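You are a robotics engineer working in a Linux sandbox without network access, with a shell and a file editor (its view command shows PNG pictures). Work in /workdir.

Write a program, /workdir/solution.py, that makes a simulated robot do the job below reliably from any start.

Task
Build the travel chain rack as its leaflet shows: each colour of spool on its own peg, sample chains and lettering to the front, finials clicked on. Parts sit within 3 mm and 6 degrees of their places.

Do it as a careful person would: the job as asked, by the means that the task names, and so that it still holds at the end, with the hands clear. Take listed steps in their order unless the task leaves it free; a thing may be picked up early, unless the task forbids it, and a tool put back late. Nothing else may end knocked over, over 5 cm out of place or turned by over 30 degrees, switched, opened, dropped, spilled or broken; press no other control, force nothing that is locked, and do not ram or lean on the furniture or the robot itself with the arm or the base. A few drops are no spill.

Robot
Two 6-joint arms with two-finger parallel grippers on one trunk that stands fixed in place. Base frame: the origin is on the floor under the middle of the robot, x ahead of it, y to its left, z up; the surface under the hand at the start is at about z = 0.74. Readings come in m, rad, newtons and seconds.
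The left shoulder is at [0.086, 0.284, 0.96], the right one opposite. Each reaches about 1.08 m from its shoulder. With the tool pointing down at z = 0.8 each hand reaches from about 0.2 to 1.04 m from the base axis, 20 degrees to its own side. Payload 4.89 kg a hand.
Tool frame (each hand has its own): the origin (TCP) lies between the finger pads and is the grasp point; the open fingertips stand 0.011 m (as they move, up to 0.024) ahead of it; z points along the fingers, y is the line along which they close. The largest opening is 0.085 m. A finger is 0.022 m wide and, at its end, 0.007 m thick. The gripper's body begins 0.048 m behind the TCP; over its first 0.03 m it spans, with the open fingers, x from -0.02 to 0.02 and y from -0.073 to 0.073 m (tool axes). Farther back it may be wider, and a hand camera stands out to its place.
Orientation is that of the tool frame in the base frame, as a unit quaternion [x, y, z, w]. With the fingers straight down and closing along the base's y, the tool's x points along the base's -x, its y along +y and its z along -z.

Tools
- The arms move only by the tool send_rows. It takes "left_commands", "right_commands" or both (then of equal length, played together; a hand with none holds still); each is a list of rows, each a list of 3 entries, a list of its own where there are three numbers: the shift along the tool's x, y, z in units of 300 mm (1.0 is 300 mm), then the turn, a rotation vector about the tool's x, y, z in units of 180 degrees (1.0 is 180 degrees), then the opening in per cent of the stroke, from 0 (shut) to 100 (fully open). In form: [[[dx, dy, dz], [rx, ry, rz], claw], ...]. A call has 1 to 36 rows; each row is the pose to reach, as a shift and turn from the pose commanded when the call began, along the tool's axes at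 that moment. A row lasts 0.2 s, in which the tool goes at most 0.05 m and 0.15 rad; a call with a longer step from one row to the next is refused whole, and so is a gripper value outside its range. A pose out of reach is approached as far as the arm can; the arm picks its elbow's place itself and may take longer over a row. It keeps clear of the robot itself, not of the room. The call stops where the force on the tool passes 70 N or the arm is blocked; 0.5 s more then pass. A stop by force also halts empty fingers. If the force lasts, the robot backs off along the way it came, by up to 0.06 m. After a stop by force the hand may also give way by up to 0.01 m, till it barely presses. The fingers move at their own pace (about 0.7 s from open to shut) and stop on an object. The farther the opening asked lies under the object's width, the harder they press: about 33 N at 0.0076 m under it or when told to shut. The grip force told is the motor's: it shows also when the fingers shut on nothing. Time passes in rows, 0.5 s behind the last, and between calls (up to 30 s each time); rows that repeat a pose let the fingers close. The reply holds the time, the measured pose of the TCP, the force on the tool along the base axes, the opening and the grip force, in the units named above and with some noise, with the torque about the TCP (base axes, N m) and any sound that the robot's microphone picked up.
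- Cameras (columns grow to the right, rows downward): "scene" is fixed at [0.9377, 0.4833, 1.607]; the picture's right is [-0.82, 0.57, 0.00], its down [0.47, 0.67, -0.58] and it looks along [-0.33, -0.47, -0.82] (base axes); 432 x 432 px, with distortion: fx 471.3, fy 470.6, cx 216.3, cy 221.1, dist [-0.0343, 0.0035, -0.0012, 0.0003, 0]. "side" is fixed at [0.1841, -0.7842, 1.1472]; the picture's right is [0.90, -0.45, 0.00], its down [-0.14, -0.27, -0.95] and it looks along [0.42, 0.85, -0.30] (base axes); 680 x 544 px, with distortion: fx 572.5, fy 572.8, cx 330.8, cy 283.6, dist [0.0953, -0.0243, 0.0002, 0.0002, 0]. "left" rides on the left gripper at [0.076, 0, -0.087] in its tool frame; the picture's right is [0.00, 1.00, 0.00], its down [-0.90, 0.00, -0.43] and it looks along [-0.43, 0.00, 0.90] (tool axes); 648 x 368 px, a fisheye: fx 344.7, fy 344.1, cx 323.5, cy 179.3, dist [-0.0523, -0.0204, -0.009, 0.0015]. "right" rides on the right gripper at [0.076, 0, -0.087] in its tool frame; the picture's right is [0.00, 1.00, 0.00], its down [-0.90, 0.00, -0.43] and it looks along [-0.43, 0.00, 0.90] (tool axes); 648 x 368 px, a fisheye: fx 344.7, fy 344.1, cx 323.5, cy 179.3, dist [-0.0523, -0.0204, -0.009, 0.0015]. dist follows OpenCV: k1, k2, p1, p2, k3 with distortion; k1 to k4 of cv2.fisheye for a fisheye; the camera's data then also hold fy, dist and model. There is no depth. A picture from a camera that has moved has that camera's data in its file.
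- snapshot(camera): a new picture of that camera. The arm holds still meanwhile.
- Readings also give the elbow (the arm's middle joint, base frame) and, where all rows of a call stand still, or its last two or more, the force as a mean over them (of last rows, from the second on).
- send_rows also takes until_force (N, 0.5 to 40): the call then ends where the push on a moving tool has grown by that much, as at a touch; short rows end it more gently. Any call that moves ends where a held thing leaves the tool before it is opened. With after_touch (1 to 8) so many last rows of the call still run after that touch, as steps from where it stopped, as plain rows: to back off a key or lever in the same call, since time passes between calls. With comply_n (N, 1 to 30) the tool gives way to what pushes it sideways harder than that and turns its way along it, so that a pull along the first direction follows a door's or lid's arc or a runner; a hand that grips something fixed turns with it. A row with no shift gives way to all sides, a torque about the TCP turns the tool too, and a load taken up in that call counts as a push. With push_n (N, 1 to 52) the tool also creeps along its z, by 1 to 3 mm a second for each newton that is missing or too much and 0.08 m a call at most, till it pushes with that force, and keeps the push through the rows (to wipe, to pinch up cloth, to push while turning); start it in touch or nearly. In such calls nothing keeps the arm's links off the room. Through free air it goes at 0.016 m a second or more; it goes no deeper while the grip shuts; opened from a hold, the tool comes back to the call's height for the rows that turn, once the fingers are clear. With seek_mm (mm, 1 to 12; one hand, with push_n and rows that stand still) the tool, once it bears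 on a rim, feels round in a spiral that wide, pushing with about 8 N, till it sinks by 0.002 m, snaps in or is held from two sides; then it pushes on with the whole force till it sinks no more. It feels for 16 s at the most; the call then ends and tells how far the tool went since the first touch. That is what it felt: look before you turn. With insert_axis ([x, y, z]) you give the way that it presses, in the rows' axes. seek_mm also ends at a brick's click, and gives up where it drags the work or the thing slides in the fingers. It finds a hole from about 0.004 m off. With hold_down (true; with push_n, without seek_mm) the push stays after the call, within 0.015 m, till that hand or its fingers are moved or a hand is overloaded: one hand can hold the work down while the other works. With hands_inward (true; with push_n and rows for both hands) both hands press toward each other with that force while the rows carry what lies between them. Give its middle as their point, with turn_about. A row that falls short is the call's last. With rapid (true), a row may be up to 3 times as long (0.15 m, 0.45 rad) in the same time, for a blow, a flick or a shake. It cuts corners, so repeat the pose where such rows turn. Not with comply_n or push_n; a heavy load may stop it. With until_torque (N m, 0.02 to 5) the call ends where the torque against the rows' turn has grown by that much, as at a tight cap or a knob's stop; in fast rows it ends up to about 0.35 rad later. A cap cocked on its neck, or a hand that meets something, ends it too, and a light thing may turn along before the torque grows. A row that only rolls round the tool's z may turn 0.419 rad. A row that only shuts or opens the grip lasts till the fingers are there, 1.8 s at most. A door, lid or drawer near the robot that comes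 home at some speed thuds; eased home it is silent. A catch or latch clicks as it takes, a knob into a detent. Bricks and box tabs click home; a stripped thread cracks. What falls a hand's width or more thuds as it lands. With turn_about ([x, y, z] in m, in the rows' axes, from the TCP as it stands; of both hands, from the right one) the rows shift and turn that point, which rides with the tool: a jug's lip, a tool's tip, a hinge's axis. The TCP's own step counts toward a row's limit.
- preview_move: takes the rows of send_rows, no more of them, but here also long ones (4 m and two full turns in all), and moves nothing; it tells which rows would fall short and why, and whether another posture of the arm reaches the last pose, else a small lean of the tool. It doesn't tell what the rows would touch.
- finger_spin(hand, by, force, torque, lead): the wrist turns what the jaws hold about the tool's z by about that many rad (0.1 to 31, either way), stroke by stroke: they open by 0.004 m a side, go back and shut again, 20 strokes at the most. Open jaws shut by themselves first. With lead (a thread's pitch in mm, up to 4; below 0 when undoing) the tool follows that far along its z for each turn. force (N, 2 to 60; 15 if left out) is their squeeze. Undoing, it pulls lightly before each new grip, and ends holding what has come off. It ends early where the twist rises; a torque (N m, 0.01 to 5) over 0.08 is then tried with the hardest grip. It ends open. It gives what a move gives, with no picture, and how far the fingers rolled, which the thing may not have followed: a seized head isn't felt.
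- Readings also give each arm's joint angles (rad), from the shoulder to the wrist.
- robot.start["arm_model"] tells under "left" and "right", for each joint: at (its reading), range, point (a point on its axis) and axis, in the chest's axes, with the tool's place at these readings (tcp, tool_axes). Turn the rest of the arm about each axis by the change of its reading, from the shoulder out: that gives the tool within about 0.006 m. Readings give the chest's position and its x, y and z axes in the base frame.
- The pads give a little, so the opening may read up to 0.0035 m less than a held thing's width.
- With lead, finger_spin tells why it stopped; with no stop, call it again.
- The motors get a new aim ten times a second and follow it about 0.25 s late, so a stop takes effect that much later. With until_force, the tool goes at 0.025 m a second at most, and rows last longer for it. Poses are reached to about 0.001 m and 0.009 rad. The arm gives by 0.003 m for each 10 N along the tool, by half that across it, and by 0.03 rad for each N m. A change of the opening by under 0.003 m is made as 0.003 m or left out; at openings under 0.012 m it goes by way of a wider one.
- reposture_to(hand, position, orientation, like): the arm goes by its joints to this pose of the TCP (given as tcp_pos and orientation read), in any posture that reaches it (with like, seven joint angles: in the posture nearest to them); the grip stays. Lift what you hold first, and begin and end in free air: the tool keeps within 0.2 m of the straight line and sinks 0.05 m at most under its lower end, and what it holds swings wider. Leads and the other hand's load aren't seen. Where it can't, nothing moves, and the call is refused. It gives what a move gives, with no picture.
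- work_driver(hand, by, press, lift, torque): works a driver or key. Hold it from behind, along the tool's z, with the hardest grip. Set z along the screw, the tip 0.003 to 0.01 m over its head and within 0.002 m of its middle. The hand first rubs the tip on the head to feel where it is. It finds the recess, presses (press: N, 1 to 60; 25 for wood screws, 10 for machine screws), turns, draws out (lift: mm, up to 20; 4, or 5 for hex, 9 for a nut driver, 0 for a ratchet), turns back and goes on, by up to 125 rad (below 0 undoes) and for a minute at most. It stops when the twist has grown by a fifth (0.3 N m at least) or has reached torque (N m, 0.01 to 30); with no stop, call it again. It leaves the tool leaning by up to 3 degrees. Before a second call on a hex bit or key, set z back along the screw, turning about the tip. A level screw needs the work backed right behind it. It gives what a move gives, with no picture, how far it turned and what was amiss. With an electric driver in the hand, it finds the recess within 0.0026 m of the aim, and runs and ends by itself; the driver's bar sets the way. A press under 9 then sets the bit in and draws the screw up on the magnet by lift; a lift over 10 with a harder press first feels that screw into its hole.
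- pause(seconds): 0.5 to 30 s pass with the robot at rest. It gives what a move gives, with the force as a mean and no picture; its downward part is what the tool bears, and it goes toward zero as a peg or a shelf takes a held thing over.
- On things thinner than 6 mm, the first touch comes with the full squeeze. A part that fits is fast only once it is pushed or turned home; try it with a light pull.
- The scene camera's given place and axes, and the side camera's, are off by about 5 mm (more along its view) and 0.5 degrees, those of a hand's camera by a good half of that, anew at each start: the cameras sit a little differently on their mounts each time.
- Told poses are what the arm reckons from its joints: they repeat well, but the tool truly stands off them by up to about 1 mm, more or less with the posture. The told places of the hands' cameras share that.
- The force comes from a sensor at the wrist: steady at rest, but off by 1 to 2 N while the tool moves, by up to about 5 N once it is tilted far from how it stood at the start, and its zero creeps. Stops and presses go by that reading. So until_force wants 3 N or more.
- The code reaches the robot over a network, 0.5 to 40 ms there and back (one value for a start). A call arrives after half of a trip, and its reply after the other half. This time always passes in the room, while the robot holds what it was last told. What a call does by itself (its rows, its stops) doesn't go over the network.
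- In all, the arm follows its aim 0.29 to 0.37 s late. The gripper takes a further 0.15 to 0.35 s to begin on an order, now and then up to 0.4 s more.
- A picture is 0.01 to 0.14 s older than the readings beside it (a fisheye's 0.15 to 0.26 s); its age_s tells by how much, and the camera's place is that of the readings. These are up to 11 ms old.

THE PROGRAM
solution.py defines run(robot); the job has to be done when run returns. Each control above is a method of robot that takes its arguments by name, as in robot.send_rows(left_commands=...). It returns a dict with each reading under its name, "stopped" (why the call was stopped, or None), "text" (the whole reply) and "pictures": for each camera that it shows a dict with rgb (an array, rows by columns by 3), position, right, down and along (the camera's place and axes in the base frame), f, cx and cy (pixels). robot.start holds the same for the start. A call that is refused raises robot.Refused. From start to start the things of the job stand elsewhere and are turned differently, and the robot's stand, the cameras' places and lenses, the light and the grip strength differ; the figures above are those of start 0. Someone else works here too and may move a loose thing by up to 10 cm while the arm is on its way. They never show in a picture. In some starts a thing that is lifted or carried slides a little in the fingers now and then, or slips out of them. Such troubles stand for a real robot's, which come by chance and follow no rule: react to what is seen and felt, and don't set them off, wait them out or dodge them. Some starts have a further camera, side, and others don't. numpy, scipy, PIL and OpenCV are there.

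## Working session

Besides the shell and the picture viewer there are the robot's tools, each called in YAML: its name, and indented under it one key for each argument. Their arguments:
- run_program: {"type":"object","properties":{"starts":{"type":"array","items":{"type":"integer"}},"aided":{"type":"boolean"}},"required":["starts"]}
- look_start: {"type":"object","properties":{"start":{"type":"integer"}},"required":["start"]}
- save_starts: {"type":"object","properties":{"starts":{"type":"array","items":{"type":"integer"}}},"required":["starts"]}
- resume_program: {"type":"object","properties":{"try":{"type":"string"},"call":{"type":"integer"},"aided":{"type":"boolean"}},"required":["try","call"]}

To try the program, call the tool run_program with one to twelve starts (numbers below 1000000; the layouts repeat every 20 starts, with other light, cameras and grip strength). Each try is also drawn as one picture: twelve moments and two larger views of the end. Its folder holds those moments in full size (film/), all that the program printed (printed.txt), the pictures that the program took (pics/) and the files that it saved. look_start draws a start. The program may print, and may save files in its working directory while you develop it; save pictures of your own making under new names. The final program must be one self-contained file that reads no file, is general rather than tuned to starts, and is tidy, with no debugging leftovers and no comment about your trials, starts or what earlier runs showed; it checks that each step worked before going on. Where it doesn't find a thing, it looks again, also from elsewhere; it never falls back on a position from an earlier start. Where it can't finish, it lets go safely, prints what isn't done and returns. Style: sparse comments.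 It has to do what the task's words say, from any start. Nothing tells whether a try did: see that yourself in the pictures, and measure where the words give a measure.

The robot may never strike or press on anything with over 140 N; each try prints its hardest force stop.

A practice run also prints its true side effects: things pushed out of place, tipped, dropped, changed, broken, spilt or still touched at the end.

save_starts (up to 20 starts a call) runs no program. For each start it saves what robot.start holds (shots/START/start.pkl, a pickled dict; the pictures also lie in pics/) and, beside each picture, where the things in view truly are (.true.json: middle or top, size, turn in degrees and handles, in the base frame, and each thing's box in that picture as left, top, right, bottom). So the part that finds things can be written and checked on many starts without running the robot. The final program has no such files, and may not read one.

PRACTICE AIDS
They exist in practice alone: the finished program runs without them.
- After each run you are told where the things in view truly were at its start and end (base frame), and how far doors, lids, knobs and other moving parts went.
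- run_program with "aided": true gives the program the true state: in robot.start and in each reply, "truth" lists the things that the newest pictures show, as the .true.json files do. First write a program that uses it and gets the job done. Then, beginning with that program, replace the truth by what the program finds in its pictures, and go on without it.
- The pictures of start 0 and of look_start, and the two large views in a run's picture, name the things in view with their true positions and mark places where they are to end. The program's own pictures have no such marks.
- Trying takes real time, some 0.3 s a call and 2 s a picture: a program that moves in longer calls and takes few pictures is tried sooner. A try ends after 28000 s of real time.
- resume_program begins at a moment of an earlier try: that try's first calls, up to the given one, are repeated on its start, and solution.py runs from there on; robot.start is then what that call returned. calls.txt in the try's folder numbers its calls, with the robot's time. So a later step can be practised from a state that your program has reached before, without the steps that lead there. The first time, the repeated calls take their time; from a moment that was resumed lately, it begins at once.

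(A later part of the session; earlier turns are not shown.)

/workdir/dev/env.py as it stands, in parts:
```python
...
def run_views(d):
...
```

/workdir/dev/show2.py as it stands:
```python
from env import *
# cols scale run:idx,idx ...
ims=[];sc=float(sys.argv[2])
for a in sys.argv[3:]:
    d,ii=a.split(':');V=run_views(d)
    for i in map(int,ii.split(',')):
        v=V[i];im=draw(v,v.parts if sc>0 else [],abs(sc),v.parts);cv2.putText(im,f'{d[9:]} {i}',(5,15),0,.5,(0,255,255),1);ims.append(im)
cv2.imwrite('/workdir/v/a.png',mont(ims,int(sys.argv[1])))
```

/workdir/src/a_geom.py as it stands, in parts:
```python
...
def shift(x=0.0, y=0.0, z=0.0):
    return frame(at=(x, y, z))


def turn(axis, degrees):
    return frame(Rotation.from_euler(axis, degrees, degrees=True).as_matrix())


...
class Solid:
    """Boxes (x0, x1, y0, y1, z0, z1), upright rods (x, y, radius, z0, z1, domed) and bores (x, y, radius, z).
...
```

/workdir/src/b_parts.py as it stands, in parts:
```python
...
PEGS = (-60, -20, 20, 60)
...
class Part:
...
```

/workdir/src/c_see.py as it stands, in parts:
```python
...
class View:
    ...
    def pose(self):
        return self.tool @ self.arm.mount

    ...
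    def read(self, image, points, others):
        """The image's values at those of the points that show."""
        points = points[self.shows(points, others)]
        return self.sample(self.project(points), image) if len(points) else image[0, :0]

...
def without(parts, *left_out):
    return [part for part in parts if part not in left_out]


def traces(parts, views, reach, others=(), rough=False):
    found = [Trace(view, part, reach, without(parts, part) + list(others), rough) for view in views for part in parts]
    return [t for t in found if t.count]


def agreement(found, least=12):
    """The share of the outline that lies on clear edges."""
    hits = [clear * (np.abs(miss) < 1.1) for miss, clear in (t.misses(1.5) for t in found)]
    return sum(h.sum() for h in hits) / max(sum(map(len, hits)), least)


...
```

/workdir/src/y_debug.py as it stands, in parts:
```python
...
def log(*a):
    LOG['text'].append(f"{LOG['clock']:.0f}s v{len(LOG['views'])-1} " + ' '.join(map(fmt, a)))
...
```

```bash
cd /workdir; cat src/f_plan.py; cat src/d_hunt.py
```

```text
# ---------------------------------------------------------------- planning

# kind: width, the part's axis that the fingers close along, places for the pads 11 mm behind their tips
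SITES = {
    'cheek': (10, 0, grid([0], (-45, -35, -25, -15, -5, 10, 25, 40), (42, 65, 75, 88))),
    'shelf': (34, 1, grid(range(-60, 61, 20), [0], (12.8, 15.3, 17))),
    'rail': (24, 1, grid(range(-60, 61, 20), [0], (13.3, 15.8, 17.5))),
    'bar': (14, 1, grid((-40, 0, 40), [0], (42, 48, 51, 54))),
    'spool': (27, 1, grid([0], [0], (28, 35, 41))),
    'finial': (16, 1, grid([0], [0], (14, 16.3, 17.8))),
    'sign': (5, 1, grid((-25, -15, 0, 15, 25), [0], (38, 45))),
}
LEANS = (0, -10, 10, -20, 20, -30, 30, -45, 45)
EASE = 6.0
# from how high a part may be left to slide onto its seat
DROPS = {'bar': 15, 'finial': 3}
# a finial is held by the ball at its head, which has to lie well within the pads
BALL = (0, 0, 13.6)
Grasp = namedtuple('Grasp', 'cost tool width')
# a hand at a part's pose: how wide it opens there, and from how high it lets go
Hold = namedtuple('Hold', 'cost arm grasp pose opening drop')


def twins(kind):
    """Turns that leave a part as it was."""
    angles = range(0, 360, 15) if kind in ROUND else (0, 180) if kind in ('shelf', 'rail') else (0,)
    return [turn('z', angle) for angle in angles]


def backed(tool, distance):
    """The tool drawn upward, in the plane of its pads."""
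    return shift(*distance * unit(UP - tool[2, 1] * tool[:3, 1])) @ tool


def rated(kind, tool, width, cost):
    """The grasp in a list, if both pads bear on the part and nothing else of the hand touches it."""
    solid, tip = SOLIDS[kind], tip_reach(width)
    pad = grid(np.linspace(-10, 10, 11), [width / 2 - 1.5], tip - np.arange(0.5, 24))
    touch = (solid.distance(apply(tool, [pad, pad * (1, -1, 1)])) < 0).all(0).mean() * (2 if kind in ROUND else 1)
    if touch < 0.12 or solid.distance(apply(tool, hand_points(width + 12))).min() < 5:
        return []
    if kind == 'finial' and max(np.abs(apply(inv(tool), BALL) - (0, 0, tip - 19)) - (11, 9, 19)) > -3.5:
        return []
    lever = apply(inv(tool), solid.core.mean(0))[0]
    return [Grasp(cost + 0.8 * max(0, 1 - touch) + 30 * max(0, 0.25 - touch) + (lever / 55) ** 2, tool, width)]


@lru_cache(None)
def grasps(kind):
    """Poses of the tool in the frame of an upright part, the soundest first."""
    width, axis, sites = SITES[kind]
    found = []
    for site, flip, lean in itertools.product(sites, (0,) if kind in ROUND else (0, 180), LEANS):
        tool = tool_down(site, flip + 90 * (axis == 0), lean) @ shift(z=11 - tip_reach(width))
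        cost = abs(lean) / 20
        if kind in ROUND and abs(lean) == 45:
            # the fingertips keep within the part's girth, so that it can also be taken lying
            tool = shift(np.sign(lean) * (width / 2 - 16.3)) @ tool
        if kind in ('shelf', 'rail'):
            # with one end under the camera, a slide along the part shows
            cost += 0.3 * max(0, 1 - site @ tool[:3, 0] / 30)
        found += rated(kind, tool, width, cost)
    return sorted(found, key=lambda grasp: grasp.cost)


@lru_cache(None)
def odd_grasps(kind):
    """Grasps from all sides, for a part that has fallen over."""
    found = []
    sides = Rotation.create_group('O').as_matrix().round()
    if kind in ROUND:
        sides = sides[np.unique(sides[:, 2], axis=0, return_index=True)[1]]
    for axes, x in itertools.product(sides, np.arange(-12, 13) * (3.5 if kind in ROUND else 12.5)):
        skin = SOLIDS[kind].skin @ axes
        strip = skin[np.abs(skin[:, 0] - x) < 11.9]
        if len(strip) and np.ptp(strip[:, 1]) < 60:
            low, high = strip.min(0), strip.max(0)
            width = round(high[1] - low[1])
            for lean in (0, -20, 20, -45, 45):
                depth = min(high[2] - 0.8 - 11 * abs(np.sin(np.radians(lean))), low[2] + 20)
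                tip = frame(axes) @ shift(x, (low[1] + high[1]) / 2, depth) @ turn('y', lean)
                found += rated(kind, tip @ shift(z=-tip_reach(width)), width, abs(lean) / 20)
    return sorted(found, key=lambda grasp: grasp.cost)


def clearance(points, parts, enough):
    least, low, high = enough, points.min(0), points.max(0)
    for part in parts:
        a, b = part.bounds + ((-max(least, 0),), (max(least, 0),))
        if (a < high).all() and (b > low).all():
            near = points[((points > a) & (points < b)).all(1)]
            if len(near):
                least = min(least, part.distance(near).min())
    return least


def headroom(points, parts, enough):
    """How far the points would pass, on their way straight up, from parts high above them."""
    for part in parts:
        underside = part.bounds[0, 2]
        if underside > TABLE + 50:
            under = points[points[:, 2] < underside - 45]
            if len(under):
                enough = clearance(under * (1, 1, 0) + underside * UP, [part], enough)
    return enough


def room(arm, tool, points, parts, enough):
    """How far the arm, and the points that ride on its tool, stay from the parts."""
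    points = apply(tool, points)
    return min(clearance(points, parts, enough), headroom(points, parts, enough + 5) - 5,
               clearance(arm.spine(tool), parts, enough + arm.GIRTH) - arm.GIRTH)


def strain(arm, tool):
    """The cost of a posture."""
    if tool[2, 2] > -0.55:
        return np.inf
    roll, stretch = abs(np.degrees(arm.stance(tool)[6])), arm.stretch(shift(z=45) @ tool)
    if max(stretch, arm.stretch(tool)) > arm.REACH or stretch < 260 or roll > 168 or arm.cramped(tool):
        return np.inf
    return max(0, stretch - 760) / 80 + 0.3 * (roll / 168) ** 2


class Planner:
    """Finds holds and routes among the parts and the clutter; the first arm is preferred."""

    def __init__(self, arms, parts, clutter, failed, tries):
        self.arms, self.parts, self.clutter, self.failed = arms, parts, clutter, failed
        # places are known to about a millimetre: as a step's tries mount, the fingers may seem to brush things
        self.gap = np.interp(tries, (2, 5), (0.3, -1.5))

    def crowding(self, arm, tool, opening):
        """The cost of how near the hand comes to things, at the pose and on its way up."""
        points = hand_points(opening)
        if apply(tool, points)[:, 2].min() < TABLE + 0.3 or arm.spine(tool)[:, 2].min() < TABLE + arm.GIRTH + 8:
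            return np.inf
        least = 10.0
        for lift in (0, 20, 45):
            least = room(arm, backed(tool, lift), points, self.parts, least)
            if least < self.gap:
                return np.inf
        repeats = sum(norm((tool - other)[:2, 3]) < 20 and apart(tool, other)[1] < 35 for other in self.failed)
        return repeats + 1.5 * (1 - least / 10) ** 3 + 4 * (1 - room(arm, tool, points, [self.clutter], 25) / 25) ** 2

    def hold(self, arm, grasp, poses, limit, eases=(22, 14, 8), drops=(0,)):
        """The cheapest hold under the limit at one of the part's poses, if there is one."""
        best = None
        options = [(strain(arm, pose @ grasp.tool), pose) for pose in poses]
        for cost, pose in sorted(options, key=lambda option: option[0]):
            for (k, ease), drop in itertools.product(enumerate(eases), drops):
                total = cost + 0.1 * k + 0.06 * drop
                if total < limit:
                    total += self.crowding(arm, shift(z=drop) @ pose @ grasp.tool, grasp.width + ease)
                    if total < limit:
                        best, limit = Hold(total, arm, grasp, pose, grasp.width + ease, drop), total
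        return best

    def placing(self, arm, grasp, part, goals, limit, drop=0):
        return self.hold(arm, grasp, goals, limit, (EASE,), range(0, max(drop, DROPS.get(part.kind, 0)) + 1, 3))

    def transfer(self, part, goals, choice=grasps, limit=9.0, drop=0):
        """The holds that take the part to one of the goals in one go."""
        best, starts = None, [part.pose]
        if part.kind == 'spool':
            starts.append(part.pose @ shift(z=43) @ turn('x', 180))
        if part.kind in ROUND:
            starts = [start @ twin for start in starts for twin in twins(part.kind)]
        for grasp, (k, arm) in itertools.product(choice(part.kind), enumerate(self.arms)):
            spare = limit - grasp.cost - 0.25 * k
            if spare > 0 and sum(min(strain(arm, p @ grasp.tool) for p in poses) for poses in (starts, goals)) < spare:
                taking = self.hold(arm, grasp, starts, spare)
                placing = taking and self.placing(arm, grasp, part, goals, spare - taking.cost, drop)
                if placing:
                    best, limit = [taking, placing], limit - spare + taking.cost + placing.cost - 0.03
        return best

    def rescue(self, part, goals):
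        """The holds that take the part out of a tight place and lay it down, any way up, at one of the goals."""
        lying = rests(part.kind)
        if part.kind in ROUND:
            lying = [rest @ spin for rest in lying[:2] for spin in twins(part.kind)[::6]]
        return self.transfer(part, [goal @ rest for goal in goals for rest in lying], odd_grasps, 16.0, 9)

    @staticmethod
    def blocked(part, move, things):
        """Whether the part would run into one of the things on that move."""
        skin = apply(part.pose, part.solid.skin)
        swept = np.concatenate([skin + share * move for share in np.linspace(0, 1, int(norm(move) / 6) + 2)])
        return any(clearance(swept, [thing], 4) < clearance(skin, [thing], 5) - 2 for thing in things)

    def drawing(self, part):
        """The holds with which the shut fingers press on a part and draw it to where there is more room."""
        def cost(move):
            far = norm((part.middle + move)[:2] - (520, 0))
            return norm(move) / 10 + max(far - 250, 0) / 5 - clearance(skin + move, things, 35)

        skin, core = apply(part.pose, part.solid.skin), apply(part.pose, part.solid.core)
        things = [*self.parts, self.clutter]
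        for move in sorted(np.concatenate([ring(12) * length for length in (25, 50, 90)]), key=cost):
            if cost(move) > cost(0 * move) or self.blocked(part, move, things):
                continue
            for lead, lean, arm, yaw in itertools.product((0, 40, 90), (0, -25, 25), self.arms, range(0, 360, 30)):
                spot = core[norm(core - core.mean(0) - lead * unit(move)).argmin()]
                top = skin[norm((skin - spot)[:, :2]) < 12, 2].max()
                grasp = Grasp(0, inv(part.pose) @ tool_down((*spot[:2], top), yaw, lean) @ shift(z=-tip_reach(0)), 0)
                holds = (self.hold(arm, grasp, [shift(*move * k / 3) @ part.pose], 5, (0,)) for k in range(4))
                holds = list(itertools.takewhile(bool, holds))
                if len(holds) == 4:
                    return holds[::3]
        return None

    def handover(self, part, goals):
        """The holds that take the part to one of the goals by way of both hands."""
        pairs = []
        for giver, taker in (self.arms, self.arms[::-1]) if part.kind not in ROUND else ():
            takings = [self.hold(giver, grasp, [part.pose], 9) for grasp in odd_grasps(part.kind)]
            placings = [self.placing(taker, grasp, part, goals, 9) for grasp in grasps(part.kind) if any(takings)]
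            pairs += itertools.product(filter(None, takings), filter(None, placings))
        for taking, placing in sorted(pairs, key=plan_cost):
            meeting = self.meeting(taking, placing)
            if meeting is not None:
                return [taking, placing._replace(pose=meeting, opening=placing.grasp.width + 22), placing]
        return None

    @staticmethod
    def meeting(taking, placing):
        """A pose of the part in the air at which both hands can hold it, each from its own side."""
        a, b = taking.grasp.tool, placing.grasp.tool
        if not -0.35 < a[:3, 2] @ b[:3, 2] < 0.45:
            return None
        giver = cKDTree(apply(a, hand_points(taking.grasp.width + 14)))
        if min(giver.query(apply(b @ shift(z=z), hand_points(placing.grasp.width + 22)), distance_upper_bound=20)[0].min()
               for z in (0, -30)) < 10:
            return None
        up, left = -unit(a[:3, 2] + b[:3, 2]), unit(b[:3, 2] - a[:3, 2]) * taking.arm.outward
        between = frame(np.array([np.cross(left, up), left, up]).T, (a + b)[:3, 3] / 2)
        for yaw in (0, -25, 25):
            pose = shift(480, 0, 1120) @ turn('z', yaw) @ inv(between)
            if strain(taking.arm, pose @ a) + strain(placing.arm, pose @ b) < np.inf:
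                return pose
        return None

    def pressing(self, finial):
        """The hold with which the shut fingers press on a finial's dome."""
        poses, holds = [finial.pose @ twin for twin in twins('finial')], []
        for (k, arm), lean in itertools.product(enumerate(self.arms), LEANS[:7]):
            grasp = Grasp(k + abs(lean) / 8, tool_down((0, 0, 14), 0, lean) @ shift(z=-8 - tip_reach(0)), 0)
            holds.append(self.hold(arm, grasp, poses, 20, (0,)))
        if not any(holds):
            raise Trouble('there is no way to press the finial')
        return min(filter(None, holds), key=lambda hold: hold.cost + hold.grasp.cost)

    def clearings(self, part):
        """Upright poses on free pieces of the table that both arms reach."""
        def cost(pose):
            free = clearance(apply(pose, part.solid.core), [*self.parts, self.clutter], 70)
            return norm(pose[:2, 3] - (520, 0)) / 25 - free

        yaws = (0,) if part.kind in ROUND else (0, 45, 90, 135)
        poses = [shift(x, y, TABLE) @ turn('z', yaw) for x, y, yaw in grid(range(400, 701, 40), range(-480, 361, 40), yaws)]
        flips = twins(part.kind if part.kind in ROUND else 'rail')
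        return [pose @ flip for pose in sorted(poses, key=cost)[:3] for flip in flips]

    def lift_needed(self, tool, points, margin):
        arm = self.arms[0]
        for lift in range(0, 450, 10):
            if room(arm, arm.drawn_in(shift(z=lift) @ tool), points, [*self.parts, self.clutter], margin) >= margin:
                return lift
        raise Trouble('there is no way past the things on the table')

    def route(self, goal, points):
        """Poses that lead straight up, over whatever is in the way, and straight down to the goal."""
        arm = self.arms[0]
        stops = [arm.pose] + arm.between(arm.pose, goal, 35, 7.5)
        heights = []
        for k, stop in enumerate(stops):
            floor = max(0, TABLE + 25 - apply(stop, points)[:, 2].min())
            margin = min(30, 14 + 8 * min(k, len(stops) - 1 - k))
            heights.append(stop[2, 3] + floor + self.lift_needed(shift(z=floor) @ stop, points, margin))
        heights = ndimage.maximum_filter1d(heights, 3)
        heights = np.minimum(np.maximum.accumulate(heights), np.maximum.accumulate(heights[::-1])[::-1])
        raised = [shift(z=height - stop[2, 3]) @ stop for height, stop in zip(heights, stops)]
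        path = arm.between(stops[0], raised[0], 35) + raised[1:] + arm.between(raised[-1], goal, 35)
        return [arm.drawn_in(pose) for pose in path]


def plan_cost(holds):
    return sum(hold.cost + hold.grasp.cost / 2 for hold in holds)


class Hunt:
    """Looks for a part that may lie any way, on or against other things."""
    CELL, BLURS = 4.0, (7, 5, 3.5, 2.5, 1.5)

    def __init__(self, part, views, known, clutter):
        views = sorted(views, key=lambda view: norm(view.eye - part.middle))[:6]
        self.part, self.views, self.known, self.clutter = part, views, known, clutter
        self.random = np.random.default_rng(0)
        self.body = part.solid.core
        if part.colour:
            self.body = np.concatenate([ring(12) * 11.5 + (0, 0, z) for z in (2, 41)])
        self.masks = [self.mask(view) for view in views]
        self.maps = [self.borders(view, mask) for view, mask in zip(views, self.masks)]

    def mask(self, view):
        """Where the view shows the part's colour and no known thing accounts for it."""
        mask = coloured(view, self.part.colour or self.part.kind).copy()
        for kind in {other.kind for other in self.known}:
            covered = 1 - view.beside([other for other in self.known if other.kind == kind])
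            mask *= 1 - 0.55 * covered * coloured(view, kind)
        return mask

    def borders(self, view, mask):
        """At each blur: the slope of the mask, and the picture's edges beside it."""
        edges = edges_of(view.hue, mask, 0.04)
        stack = np.dstack([*np.gradient(mask)[::-1], edges.real, edges.imag]) * view.clear[..., None]
        return [cv2.GaussianBlur(stack, (0, 0), blur) for blur in self.BLURS]

    def mass(self, points):
        """How far the views agree that the part fills these points."""
        total, seen = 0, 1e-6
        for view, mask in zip(self.views, self.masks):
            stack = np.dstack([np.log(0.1 + cv2.GaussianBlur(mask, (0, 0), 2)) * view.clear, view.clear])
            values = view.sample(view.project(points), stack).reshape(-1, 2)
            total, seen = total + values[:, 0], seen + np.abs(values[:, 1])
        mass, points = np.exp(np.minimum(total / seen, 0)) * np.clip(seen - 1.2, 0, 1), points.reshape(-1, 3)
        for other in self.known:
            near = ((points > other.bounds[0]) & (points < other.bounds[1])).all(1)
            mass[near] *= 1 - 0.7 * (other.distance(points[near]) < 0)
        mass *= np.clip(self.clutter.distance(points) / 60 + 0.4, 0.2, 1)
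        return mass * (points[:, 2] > TABLE)

    def seeds(self, count):
        """Poses, in several places, that put as much of the part as may be where its colour shows."""
        solid = self.part.solid
        low = np.r_[self.part.middle[:2] - 240, TABLE - self.CELL / 2]
        axes = [np.arange(a, a + span - 1, self.CELL) for a, span in zip(low, (480, 480, 240))]
        points = grid(*axes)
        mass = self.mass(points.reshape(len(axes[0]), -1, 3)).reshape([*map(len, axes)])
        odds = (mass ** 6 / (ndimage.uniform_filter(mass ** 4, 15) + 1e-4)).ravel()
        body, spans = self.body - solid.middle, np.ptp(solid.core, axis=0) + 4
        turns = Rotation.random(2500, self.random).as_matrix()
        middles = self.random.choice(points, len(turns), p=odds / odds.sum())
        middles -= np.einsum('nij,nj->ni', turns, self.random.choice(body, len(turns)))
        scores = np.zeros(len(turns))
        for size in np.geomspace(16, 2, 70):
            step = self.random.normal(size=(len(turns), 6)) * size * self.strides()
            tried = turns @ Rotation.from_rotvec(step[:, 3:]).as_matrix(), middles + step[:, :3]
            cells = (body @ tried[0].transpose(0, 2, 1) + tried[1][:, None] - low) / self.CELL
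            sights = unit([view.eye for view in self.views] - tried[1][:, None]) @ tried[0]
            score = ndimage.map_coordinates(mass, cells.T, order=0).mean(0) * (np.abs(sights) / spans).mean((1, 2)) ** 0.4
            better = score > scores
            turns[better], middles[better], scores[better] = tried[0][better], tried[1][better], score[better]
        seeds = []
        for k in np.argsort(-scores):
            seed = self.part.at(frame(turns[k], middles[k]) @ shift(*-solid.middle))
            near = [other for other in seeds if norm(other.middle - seed.middle) < solid.radius / 2 + 20]
            if len(seeds) < count and len(near) < 2 + solid.radius / 25:
                if all(other.distance(apply(seed.pose, self.body)).max() > 3 for other in near):
                    seeds.append(seed)
        return [seed.pose for seed in seeds]

    def strides(self):
        """Steps along and about the part's axes that move it about equally."""
        spans = (self.part.solid.high - self.part.solid.low) ** 2
        return 0.5 * np.r_[1, 1, 1, 3 / np.sqrt(spans.sum() - spans)]

    def refined(self, pose):
        """The pose drawn onto the borders of the part's colour, from coarse to fine."""
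        solid = self.part.solid
        for level, blur in enumerate(self.BLURS):
            sights = []
            for view, maps in zip(self.views, self.maps):
                rows = solid.outline(apply(inv(pose), view.eye))
                rows = rows[::len(rows) // 90 + 1]
                rows = rows[view.shows(apply(pose, rows[:, 0]), self.known)]
                if len(rows) and blur < solid.radius / 6:
                    along, out = view.project(apply(pose, rows[:, 0] + [rows[:, 1], rows[:, 2]])) - view.project(apply(pose, rows[:, 0]))
                    across = unit(along)[:, ::-1] * (1, -1)
                    doubled = (across @ (1j, 1)) ** 2
                    weights = np.c_[-2 * across * np.sign((across * out).sum(1))[:, None], doubled.real, doubled.imag]
                    sights.append((view, maps[level], rows[:, 0] - solid.middle, weights))
            centred, mean, spread = pose @ shift(*solid.middle), np.zeros(6), 1.5 * blur * self.strides()
            for _ in range(3 if sights else 0):
                steps = mean + spread * self.random.normal(size=(100, 6))
                turns = centred[:3, :3] @ Rotation.from_rotvec(steps[:, 3:]).as_matrix()
                score = np.zeros(len(steps))
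                for view, image, points, weights in sights:
                    pixels = view.project(points @ turns.transpose(0, 2, 1) + apply(centred, steps[:, :3])[:, None])
                    score += (view.sample(pixels, image) * weights).sum((1, 2))
                best = steps[np.argsort(-score)[:10]]
                mean, spread = best.mean(0), (best.std(0) + 0.3 * spread) / 1.2
            pose = centred @ twist(mean) @ shift(*-solid.middle)
        return pose

    def fitted(self, pose, level=False):
        part = self.part.at(pose)
        slack = np.r_[1, 1, 1, np.degrees(2 * self.strides()[3:]) * (np.abs(pose[2, :3]) if level else 1)]
        move, share = fit([part], self.views, pose @ shift(*part.solid.middle), slack, self.known)
        part.pose = move @ pose
        skin = apply(part.pose, part.solid.skin)
        possible = skin[:, 2].min() > TABLE - 10 and not overlaps(part, self.known, 0.25)
        part.merit = possible * self.clutter.discount(part) * merit_of(part, share, self.views, self.known)
        if min(skin[:, 2].min() - TABLE, clearance(skin, self.known, 9)) > 3 + part.solid.radius / 25:
            part.merit *= 0.75
        # turned over, a part hides edges that would tell against it
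        part.merit += 0.03 * part.pose[2, 2] + (0.02 if level else -0.07)
        part.share = share  #D
        return part

    def find(self):
        def best():
            return max(found, key=lambda part: part.merit).pose

        found = [self.fitted(pose) for pose in (self.part.pose, self.part.origin)]
        found += [self.fitted(self.refined(seed)) for seed in [self.part.origin, *self.seeds(24)]]
        centre = shift(*(self.body.min(0) + self.body.max(0)) / 2)
        for axis in 'xyz':
            found.append(self.fitted(self.refined(best())))
            found.append(self.fitted(best() @ centre @ turn(axis, 180) @ inv(centre)))
        if self.part.kind in ROUND:
            lying = shift(*(best() @ centre)[:3, 3]) @ turn('z', bearing(best()[:, 2])) @ turn('y', 90)
            found.append(self.fitted(lying @ inv(centre), level=True))
        return sorted(found, key=lambda part: -part.merit)
```

```bash
cd /workdir; grep -v "   move" runs/031_start27/log.txt | cut -c1-210 | sed -n 1,70p
```

```text
44s v12 front base 9.39
44s v12 front sign 0.58
44s v12 front bar -0.35
44s v12 front bar 0.45
44s v12 stock bas 0.76 sta 0.73 eas 0.61 bar 0.77 bar 0.75 she 0.81 she 0.70 rai 0.84 spo 0.99 spo 0.99 spo 0.98 spo 0.98 spo 0.98 spo 0.97 spo 0.93 spo 0.92 fin 1.00 fin 0.98
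44s v12 == plan cheek to (90, 0, 8) cost 0.82 right [0.00 10.0 75.0] (c0.2 lean 10 open 32 drop 0 roll 30 str 761) (c0.0 lean 10 open 16 drop 0 roll 20 str 609)
79s v13 confirm cheek 1 0.94 [0.12 -0.15 -0.00 0.00 0.00 -0.04]
88s v14 in hand 0.73 [-0.17 -0.04 -0.03 0.01 -0.00 -0.03] 0.83 [0.32 -0.05 -1.4 0.01 -0.71 -0.04] 10.60
88s v14 confirm base 1 1.00 [-0.00 -0.29 -0.00 -0.00 0.00 0.10]
88s v14 confirm base 1 1.00 [-0.00 -0.00 0.00 -0.00 0.00 0.00]
91s v15 in hand 0.76 [0.01 -0.01 -0.03 0.00 -0.00 -0.01] 0.83 [0.46 -0.01 -1.3 -0.00 -0.67 -0.02] 10.60
91s v15 confirm base 1 0.97 [-0.03 0.34 0.00 0.00 0.00 0.05]
91s v15 confirm base 1 0.98 [-0.01 0.00 0.00 0.00 0.00 0.00]
95s v15 inserted [0.00 0.00 0.00] -0.12 [0.32 -0.29 -0.12] [-0.29 -0.70 4.0]
100s v16 confirm cheek 1 0.92 [0.19 0.01 0.00 0.00 -0.00 0.14]
100s v16 == plan cheek to (-90, 0, 8) cost 0.55 left [0.00 10.0 65.0] (c0.0 lean 10 open 32 drop 0 roll -9 str 518) (c0.0 lean 10 open 16 drop 0 roll -14 str 580)
110s v17 confirm cheek 1 0.82 [-0.16 -0.13 0.00 0.00 0.00 -0.00]
119s v18 in hand 0.83 [-0.21 -0.00 -0.04 0.01 -0.00 -0.04] 0.83 [-0.19 -0.00 -0.14 0.01 -0.04 -0.04] 10.60
119s v18 confirm base 2 0.76 [-0.85 -0.00 -0.00 -0.00 0.00 -0.02]
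119s v18 confirm base 1 1.00 [1.2 -0.15 0.00 -0.00 0.00 -0.05]
122s v19 in hand 0.79 [-0.00 0.04 -0.03 0.00 0.00 0.03] 0.80 [0.04 0.04 -0.13 0.00 -0.05 0.03] 10.60
122s v19 confirm base 2 0.88 [0.10 0.23 0.00 -0.00 0.00 0.03]
122s v19 confirm base 1 0.99 [0.08 -0.06 0.00 -0.00 0.00 -0.04]
126s v19 inserted [0.00 0.00 0.00] 0.01 [-0.25 -0.05 0.01] [-0.51 0.39 3.8]
131s v20 confirm cheek 1 0.83 [0.03 -0.53 -0.00 0.00 0.00 -0.21]
131s v20 == plan shelf to (0, -31, 61) cost 0.85 left [20.0 0.00 12.8] (c0.0 lean 0 open 56 drop 0 roll 53 str 362) (c0.1 lean 0 open 40 drop 0 roll 71 str 617)
136s v21 confirm shelf 1 0.97 [-0.75 0.08 -0.00 0.00 0.00 -0.04]
145s v22 in hand 0.85 [-0.24 -0.07 0.01 -0.04 -0.00 -0.09] 0.86 [-0.30 -0.06 0.06 -0.04 -0.12 -0.09] 34.00
145s v22 confirm base 3 0.89 [0.26 0.12 0.00 -0.00 -0.00 -0.07]
145s v22 confirm cheek 1 0.94 [0.08 0.47 0.00 0.00 -0.00 0.13]
145s v22 confirm cheek 1 1.00 [0.18 -0.11 0.00 0.00 -0.00 0.01]
149s v23 in hand 0.88 [0.06 -0.01 -0.01 -0.01 -0.00 -0.04] 0.88 [0.05 -0.01 -0.18 -0.01 -0.26 -0.02] 34.00
149s v23 confirm base 3 0.87 [0.12 -0.10 0.00 0.00 -0.00 0.09]
149s v23 confirm cheek 1 0.83 [0.02 -0.00 0.00 0.00 0.00 -0.01]
149s v23 confirm cheek 1 0.00 [0.00 0.00 0.00 0.00 0.00 0.00]
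153s v23 inserted [0.00 0.00 0.00] 0.10 [-0.12 -0.12 0.10] [-0.28 -1.3 5.2]
157s v24 confirm shelf 1 0.91 [-0.03 -0.26 0.00 -0.00 -0.00 -0.00]
157s v24 == plan shelf to (0, 35, 106) cost 0.86 left [20.0 0.00 12.8] (c0.0 lean 0 open 56 drop 0 roll 43 str 757) (c0.1 lean 0 open 40 drop 0 roll 72 str 684)
161s v25 confirm shelf 1 0.91 [-0.23 -0.04 -0.00 0.00 0.00 -0.02]
170s v25 == DROP shelf 11 [163.4 321.6 201.3]
171s v25 TROUBLE DROP shelf
184s v29 confirm red spool 1 0.95 [0.33 -0.09 -0.00 -0.00 -0.00 0.00]
184s v29 refind shelf [(0.18, '[650.7 -126.8 751.6]', 120)]
184s v29 hunted [(0.73, '[732.9 -15.0 817.6]', 137), (0.73, '[733.0 -15.0 817.7]', 136), (0.73, '[732.9 -15.0 817.7]', 137), (0.73, '[733.0 -15.0 817.8]', 136)]
184s v29 == plan shelf to (0, 35, 106) cost 1.87 right [100.3 0.00 -3.8] (c0.1 lean 45 open 56 drop 0 roll 84 str 496) left [-20.0 0.00 12.8] (c0.1 lean 55 open 56 drop 0 roll 82 str 412) (c0.1 lean 0 open 40 d
219s v30 confirm shelf 1 0.94 [0.12 0.16 -0.03 -0.01 0.01 0.01]
235s v32 in hand 0.80 [-0.02 -0.03 -0.08 -0.06 0.00 0.01] 0.82 [0.22 -0.03 -0.42 -0.06 -0.02 -0.01] 34.00
250s v33 in hand 0.56 [0.11 -0.04 0.07 0.02 0.00 -0.12] 0.58 [0.07 -0.03 0.46 0.03 -0.22 -0.11] 34.00
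250s v33 confirm base 4 0.90 [-0.08 -0.26 -0.00 0.00 -0.00 -0.14]
250s v33 confirm cheek 1 0.90 [0.02 -0.08 0.00 0.00 -0.00 0.04]
250s v33 confirm cheek 1 0.92 [0.17 -0.05 0.00 0.00 0.00 -0.00]
257s v34 in hand 0.50 [-0.01 0.01 0.11 0.03 0.00 -0.04] 0.54 [-0.11 0.04 1.0 0.02 -0.36 -0.02] 34.00
257s v34 confirm base 4 0.87 [-0.12 0.45 0.00 0.00 -0.00 0.12]
257s v34 confirm cheek 1 0.69 [-0.02 -0.04 0.00 0.00 0.00 0.04]
257s v34 confirm cheek 1 0.17 [-0.01 -0.02 -0.00 -0.00 0.00 -0.00]
263s v34 inserted [0.00 0.00 0.00] 0.60 [0.45 -0.27 0.60] [-0.80 0.29 1.3]
267s v35 confirm shelf 1 0.73 [-0.04 -0.38 0.00 0.00 -0.00 -0.37]
267s v35 == plan black spool to (-60, 35, 116) cost 0.35 left [0.00 0.00 28.0] (c0.0 lean 0 open 49 drop 0 roll -5 str 479) (c0.0 lean 0 open 33 drop 0 roll -44 str 673)
272s v36 confirm black spool 1 0.73 [-0.03 -0.41 0.00 0.00 0.00 0.00]
281s v37 in hand 0.66 [-0.26 0.06 0.05 -0.02 -0.00 0.00] 0.71 [-0.76 0.05 0.66 -0.02 -0.01 0.00] 26.70
281s v37 confirm base 5 0.65 [-0.01 0.03 0.00 0.00 0.00 -0.13]
281s v37 confirm shelf 1 0.58 [-0.09 0.23 -0.00 0.00 0.00 0.14]
284s v38 in hand 0.67 [-0.08 0.03 0.04 -0.01 0.00 0.00] 0.68 [-0.56 0.03 0.67 -0.02 -0.01 0.00] 26.70
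284s v38 confirm base 5 0.69 [-0.34 0.00 -0.00 0.00 0.00 0.02]
284s v38 confirm shelf 1 0.62 [0.09 0.08 0.00 0.00 0.00 0.04]
290s v38 inserted [0.00 0.00 0.00] 0.71 [0.67 -0.36 0.71] [-0.17 0.10 1.5]
295s v39 confirm black spool 1 0.86 [0.02 0.90 -0.00 -0.00 0.00 0.00]
295s v39 == plan pink spool to (-20, 35, 116) cost 0.35 left [0.00 0.00 28.0] (c0.0 lean 0 open 49 drop 0 roll 7 str 602) (c0.0 lean 0 open 33 drop 0 roll 43 str 690)
299s v40 confirm pink spool 1 0.84 [0.96 -0.30 0.00 0.00 0.00 -0.00]
307s v41 in hand 0.77 [0.18 -0.00 0.02 -0.01 0.00 0.00] 0.81 [-0.28 0.01 0.69 -0.02 0.67 -0.00] 26.70
```

```bash
cd /workdir/dev; export OMP_NUM_THREADS=1; python show2.py 3 -1 031_start27:27,28,30,31,33,35,37,39,104
```

```text
(no output)
```

View /workdir/v/a.png

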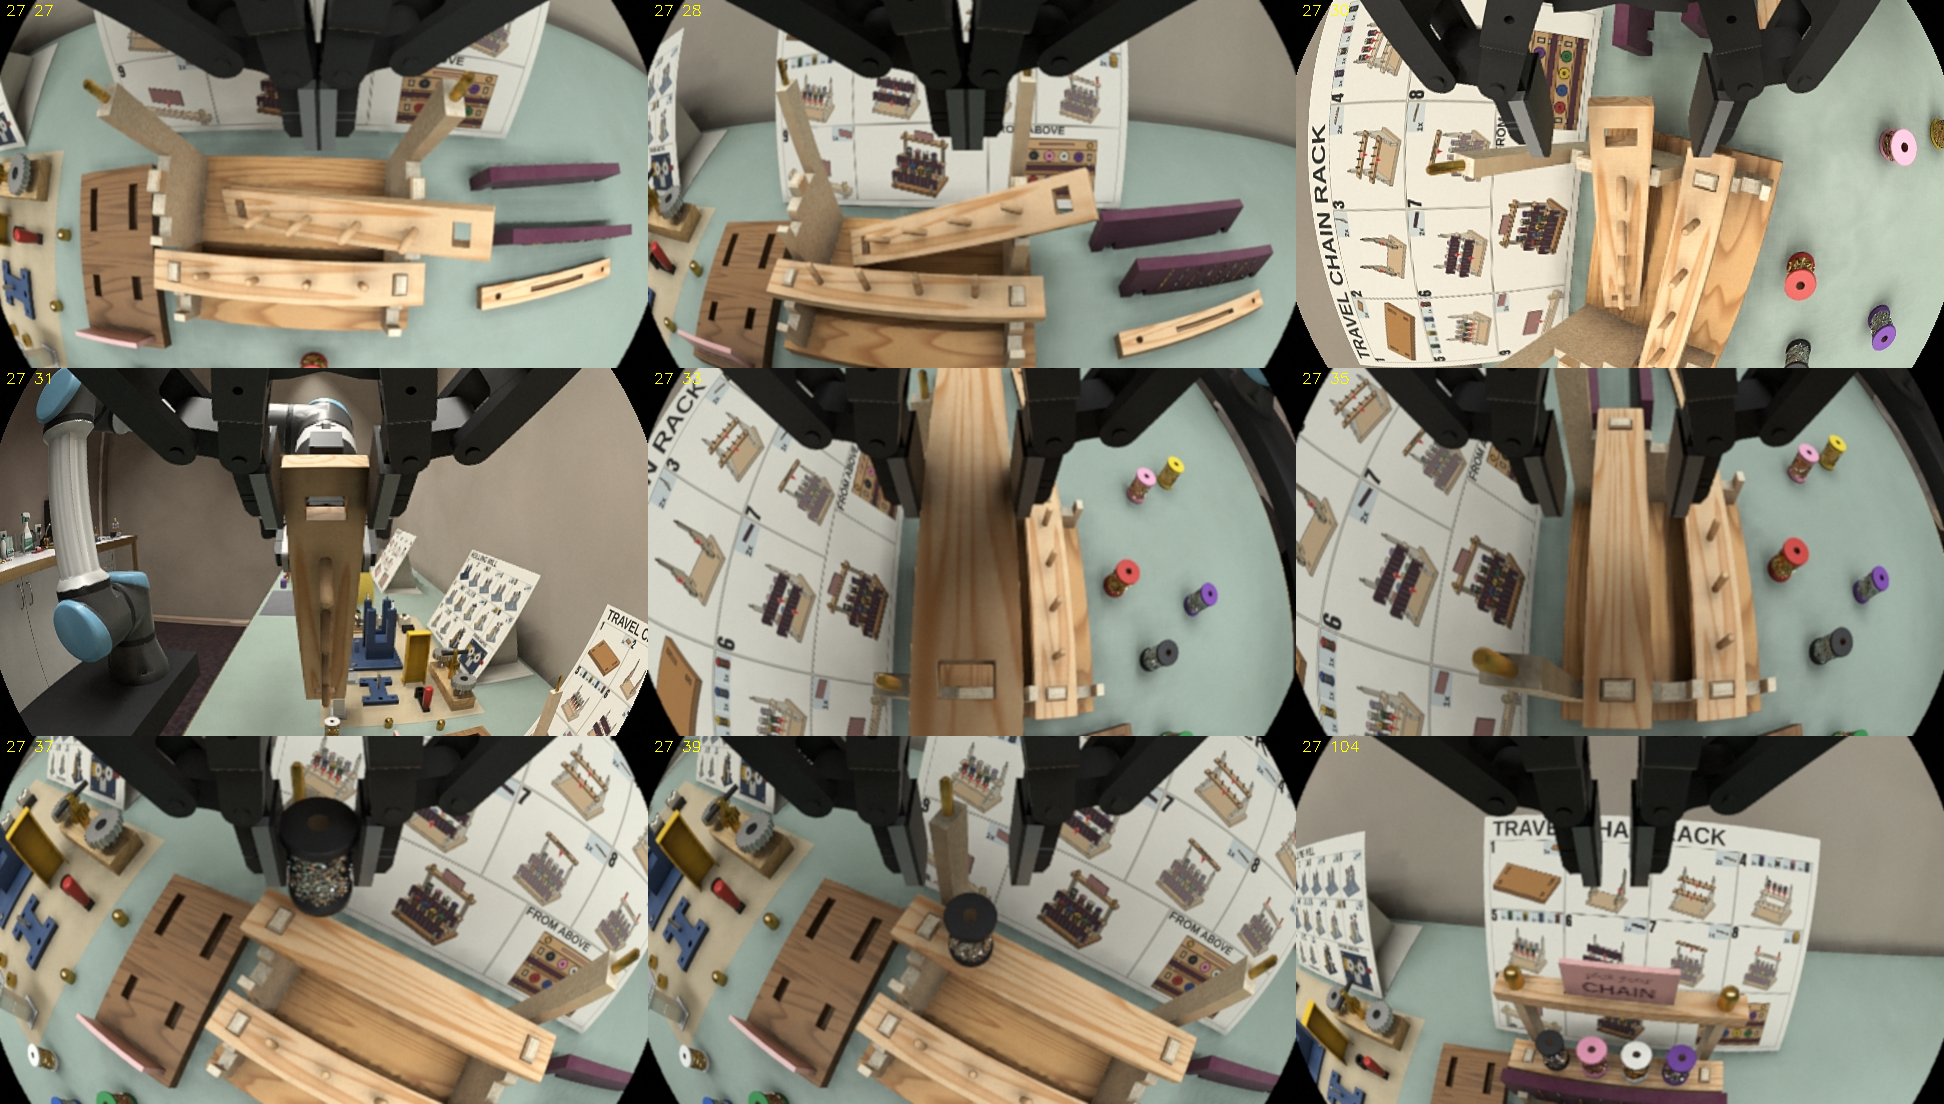

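```bash
cd /workdir/dev; export OMP_NUM_THREADS=1; sed -n '/^class Solid/,$p' ../src/a_geom.py; cat > peg1.py <<'E'
from env import *
import glob,re
PEGSOL=Solid(rods=[(x,0,3,10,36.3,1) for x in PEGS])
def ev(sh,vs,others):
    o=without(others,sh)+[Part('board',sh.pose,Solid([(-110,110,-17,17,0,10)]))]
    out=[]
    for dx,dy in ((0,0),(20,0),(0,7),(0,-7)):
        T=traces([Part('pegs',sh.pose@shift(dx,dy),PEGSOL)],vs,3,o)
        out.append(agreement(T))
        if not dx and not dy: n=sum(t.count for t in T)
    return n,np.array(out)
for d in sorted(glob.glob('/workdir/runs/03[1]_*')):
    t=open(d+'/log.txt').read()
    L=[l for l in t.split('\n') if '   move' not in l]
    ks=[int(re.search(r'v(\d+)',b).group(1)) for a,b in zip(L,L[1:]) if 'inserted' in a and 'confirm shelf' in b]
    V=run_views(d.split('/')[-1])
    for k in ks:
        sh=max([p for p in V[k].parts if p.kind=='shelf' and p.seat],key=lambda p:p.seat[2])
        print(d[-12:],k,*ev(sh,[V[k]],V[k].parts))
    if d.endswith('27'):
        P=V[29].parts;sh=[p for p in P if p.kind=='shelf' and not p.seat][0]
        print('hunt',ev(sh,V[26:30],P));sh.pose=sh.pose@shift(z=10)@turn('x',180);print(ev(sh,V[26:30],P))
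        for k in (37,38): 
            sh=max([p for p in V[k].parts if p.kind=='shelf' and p.seat],key=lambda p:p.seat[2]);print(k,*ev(sh,[V[k]],V[k].parts))
E
python peg1.py
```

```text
class Solid:
    """Boxes (x0, x1, y0, y1, z0, z1), upright rods (x, y, radius, z0, z1, domed) and bores (x, y, radius, z).

    Blunt boxes have chamfers in place of edges."""

    def __init__(self, boxes=(), rods=(), bores=(), blunt=()):
        self.boxes = np.sort(np.array([*boxes, *blunt], float).reshape(-1, 3, 2), axis=2)
        self.sharp = self.boxes[:len(boxes)]
        self.rods, self.bores = list(rods), list(bores)
        hulls = [(x - r, x + r, y - r, y + r, z0, z1) for x, y, r, z0, z1, _ in rods]
        self.hulls = np.concatenate([self.boxes, np.reshape(hulls, (-1, 3, 2))])
        self.low, self.high = self.hulls[..., 0].min(0), self.hulls[..., 1].max(0)
        self.middle, self.radius = (self.low + self.high) / 2, norm(self.high - self.low) / 2
        self.corners = grid(*zip(self.low, self.high))

    def distance(self, points):
        """Signed distance of the points from the solid."""
        best = np.full(points.shape[:-1], np.inf)
        for box in self.boxes:
            out = np.maximum(box[:, 0] - points, points - box[:, 1])
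            best = np.minimum(best, norm(np.maximum(out, 0)) + np.minimum(out.max(-1), 0))
        for x, y, r, z0, z1, _ in self.rods:
            side = norm(points[..., :2] - (x, y)) - r
            end = np.maximum(z0 - points[..., 2], points[..., 2] - z1)
            outside = np.hypot(np.maximum(side, 0), np.maximum(end, 0))
            best = np.minimum(best, outside + np.minimum(np.maximum(side, end), 0))
        return best

    def hides(self, points, eye, grow=0.0):
        ray = eye - points
        ray = np.where(np.abs(ray) < 1e-9, 1e-9, ray)

        def crosses(low, high):
            a, b = (low - grow - points) / ray, (high + grow - points) / ray
            return np.maximum(np.minimum(a, b).max(1), 0) < np.minimum(np.maximum(a, b).min(1), 1)

        hidden = np.zeros(len(points), bool)
        if not crosses(self.low, self.high).any():
            return hidden
        for box in self.boxes:
            hidden |= crosses(box[:, 0], box[:, 1])
        for x, y, r, z0, z1, domed in self.rods:
            off, flat = points[:, :2] - (x, y), (ray[:, :2] ** 2).sum(1)
            mid = -(off * ray[:, :2]).sum(1) / flat
            half = np.sqrt(np.maximum(mid ** 2 - ((off ** 2).sum(1) - (r + grow) ** 2) / flat, 0))
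            top = z1 + grow if grow > 0 else z1 - r * domed
            a, b = (z0 - grow - points[:, 2]) / ray[:, 2], (top - points[:, 2]) / ray[:, 2]
            enter = np.maximum(np.maximum(mid - half, np.minimum(a, b)), 0)
            hidden |= enter < np.minimum(np.minimum(mid + half, np.maximum(a, b)), 1)
        return hidden

    @cached_property
    def skin(self):
        """Points all over the surface."""
        points = [grid(*[np.linspace(a, b, int((b - a) / 5) + 2) for a, b in box]) for box in self.boxes]
        for x, y, r, z0, z1, _ in self.rods:
            points += [ring(int(r) + 4) * r + (x, y, z) for z in np.linspace(z0, z1, int((z1 - z0) / 5) + 2)]
            points += [ring(5) * r / 2 + (x, y, z) for z in (z0, z1)]
        points = np.concatenate(points)
        return points[self.distance(points) > -0.01]

    @cached_property
    def core(self):
        """A few points well inside."""
        points = grid(*[np.linspace(a + 2, b - 2, 9) for a, b in zip(self.low, self.high)])
        points = points[self.distance(points) < -1.9]
        return points[::len(points) // 70 + 1]

    def face_width(self, points, along, inward):
        steps = np.arange(0.25, 60, 0.5)
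        walk = points[:, None] + steps[:, None] * along
        on = (self.distance(walk + 0.1 * inward) <= 0) & (self.distance(walk - 0.1 * inward) > 0)
        return np.cumprod(on, 1).sum(1)[:, None] * 0.5 * along

    @cached_property
    def edges(self):
        """Rows of point, tangent, way out and the spans of the two faces that meet there."""
        rows, axes = [], np.eye(3)
        for box, k, i, j in itertools.product(self.sharp, range(3), (0, 1), (0, 1)):
            a, b = (k + 1) % 3, (k + 2) % 3
            count = int((box[k, 1] - box[k, 0]) ** 0.6) + 1
            points = np.zeros((count, 3))
            points[:, k] = np.linspace(*box[k], 2 * count + 3)[2:-1:2]
            points[:, a], points[:, b] = box[a, i], box[b, j]
            u, v = axes[a] * (1 - 2 * i), axes[b] * (1 - 2 * j)
            around = points[:, None] + 0.1 * np.array([u - v, v - u, -u - v])
            points = points[(self.distance(around) > 0).all(1)]
            if len(points):
                rows.append((points, axes[k], -u - v, self.face_width(points, u, v), self.face_width(points, v, u)))
        for x, y, r, z0, z1, domed in self.rods:
            out = ring(int(2 * r) + 6)
            for z, sign in ((z0, -1), (z1, 1))[:2 - domed]:
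                if self.distance(np.array([x + r - 0.1, y, z + 0.1 * sign])) > 0:
                    rows.append((out * r + (x, y, z), np.cross(UP, out), out + sign * UP, -out * r, sign * (z0 - z1) * UP))
        for x, y, r, z in self.bores:
            out = ring(14)
            sign = np.sign(z - self.middle[2])
            rows.append((out * r + (x, y, z), np.cross(UP, out), sign * UP, -out * 2 * r, -out * 2 * r))
        return np.concatenate([np.stack(np.broadcast_arrays(*row), 1) for row in rows])

    def outline(self, eye):
        """The edges and contours that show from the eye, as rows like those of edges."""
        rows = []
        for x, y, r, z0, z1, domed in self.rods:
            top = np.array([x, y, z1 - r * domed])
            flat = (eye - top) * (1, 1, 0)
            if norm(flat) > 2 * r and top[2] - z0 > 6:
                near = r / norm(flat)
                heights = np.linspace(z0 - top[2] + 2, -1, 6)[:, None] * UP
                for sign in (-1, 1):
                    out = unit(flat) * near + sign * np.sqrt(1 - near ** 2) * np.cross(UP, unit(flat))
                    rows.append((top + heights + r * out, UP, out, -out * 2 * r, -out * 2 * r))
            if domed:
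                sight, near = unit(eye - top), r / norm(eye - top)
                side = unit(np.cross(sight, UP + 1e-6))
                out = ring(int(2 * r) + 8) @ np.array([side, np.cross(sight, side), sight])
                out = out * np.sqrt(1 - near ** 2) + sight * near
                out = out[out[:, 2] > 0]
                rows.append((top + r * out, unit(np.cross(sight, out)), out, -out * 2 * r, -out * 2 * r))
        rows = np.concatenate([self.edges] + [np.stack(np.broadcast_arrays(*row), 1) for row in rows])
        return rows[~self.hides(rows[:, 0] + 0.02 * rows[:, 2], eye)]


def plate(half_x, half_y, z0, z1, x0, x1, gaps):
    """Boxes of a plate with slots from x0 to x1 at both its ends; gaps are their spans in y."""
    boxes = [(-x0, x0, -half_y, half_y, z0, z1)]
    for s in (-1, 1):
        boxes.append((s * x1, s * half_x, -half_y, half_y, z0, z1))
        boxes += [(s * x0, s * x1, a, b, z0, z1) for a, b in np.r_[-half_y, np.ravel(gaps), half_y].reshape(-1, 2)]
    return boxes


/031_start21 24 68 [0.66 0.18 0.18 0.06]
/031_start21 28 68 [0.76 0.24 0.19 0.14]
/031_start22 33 68 [0.82 0.16 0.1  0.1 ]
/031_start22 39 80 [0.84 0.27 0.13 0.15]
/031_start23 24 68 [0.84 0.3  0.31 0.17]
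/031_start23 28 68 [0.81 0.22 0.21 0.26]
/031_start24 24 68 [0.89 0.19 0.09 0.09]
/031_start24 28 68 [0.9  0.23 0.18 0.15]
/031_start25 24 68 [0.95 0.27 0.09 0.11]
/031_start25 28 68 [0.79 0.24 0.16 0.13]
/031_start26 24 68 [0.75 0.22 0.18 0.17]
/031_start26 28 68 [0.87 0.19 0.15 0.12]
/031_start27 24 68 [0.89 0.17 0.11 0.06]
/031_start27 35 68 [0.34 0.28 0.22 0.25]
hunt (0, array([0.  , 0.  , 0.  , 0.05]))
(np.int64(320), array([0.63, 0.19, 0.31, 0.29], dtype=float32))
37 80 [0.04 0.14 0.08 0.06]
38 62 [0.04 0.07 0.17 0.08]
/031_start28 38 80 [0.88 0.44 0.09 0.17]
/031_start28 42 68 [0.93 0.23 0.1  0.15]
/031_start29 24 68 [0.89 0.24 0.11 0.1 ]
/031_start29 28 68 [0.89 0.17 0.1  0.16]
/031_start30 24 68 [0.89 0.29 0.16 0.12]
/031_start30 28 70 [0.91 0.27 0.16 0.18]
```

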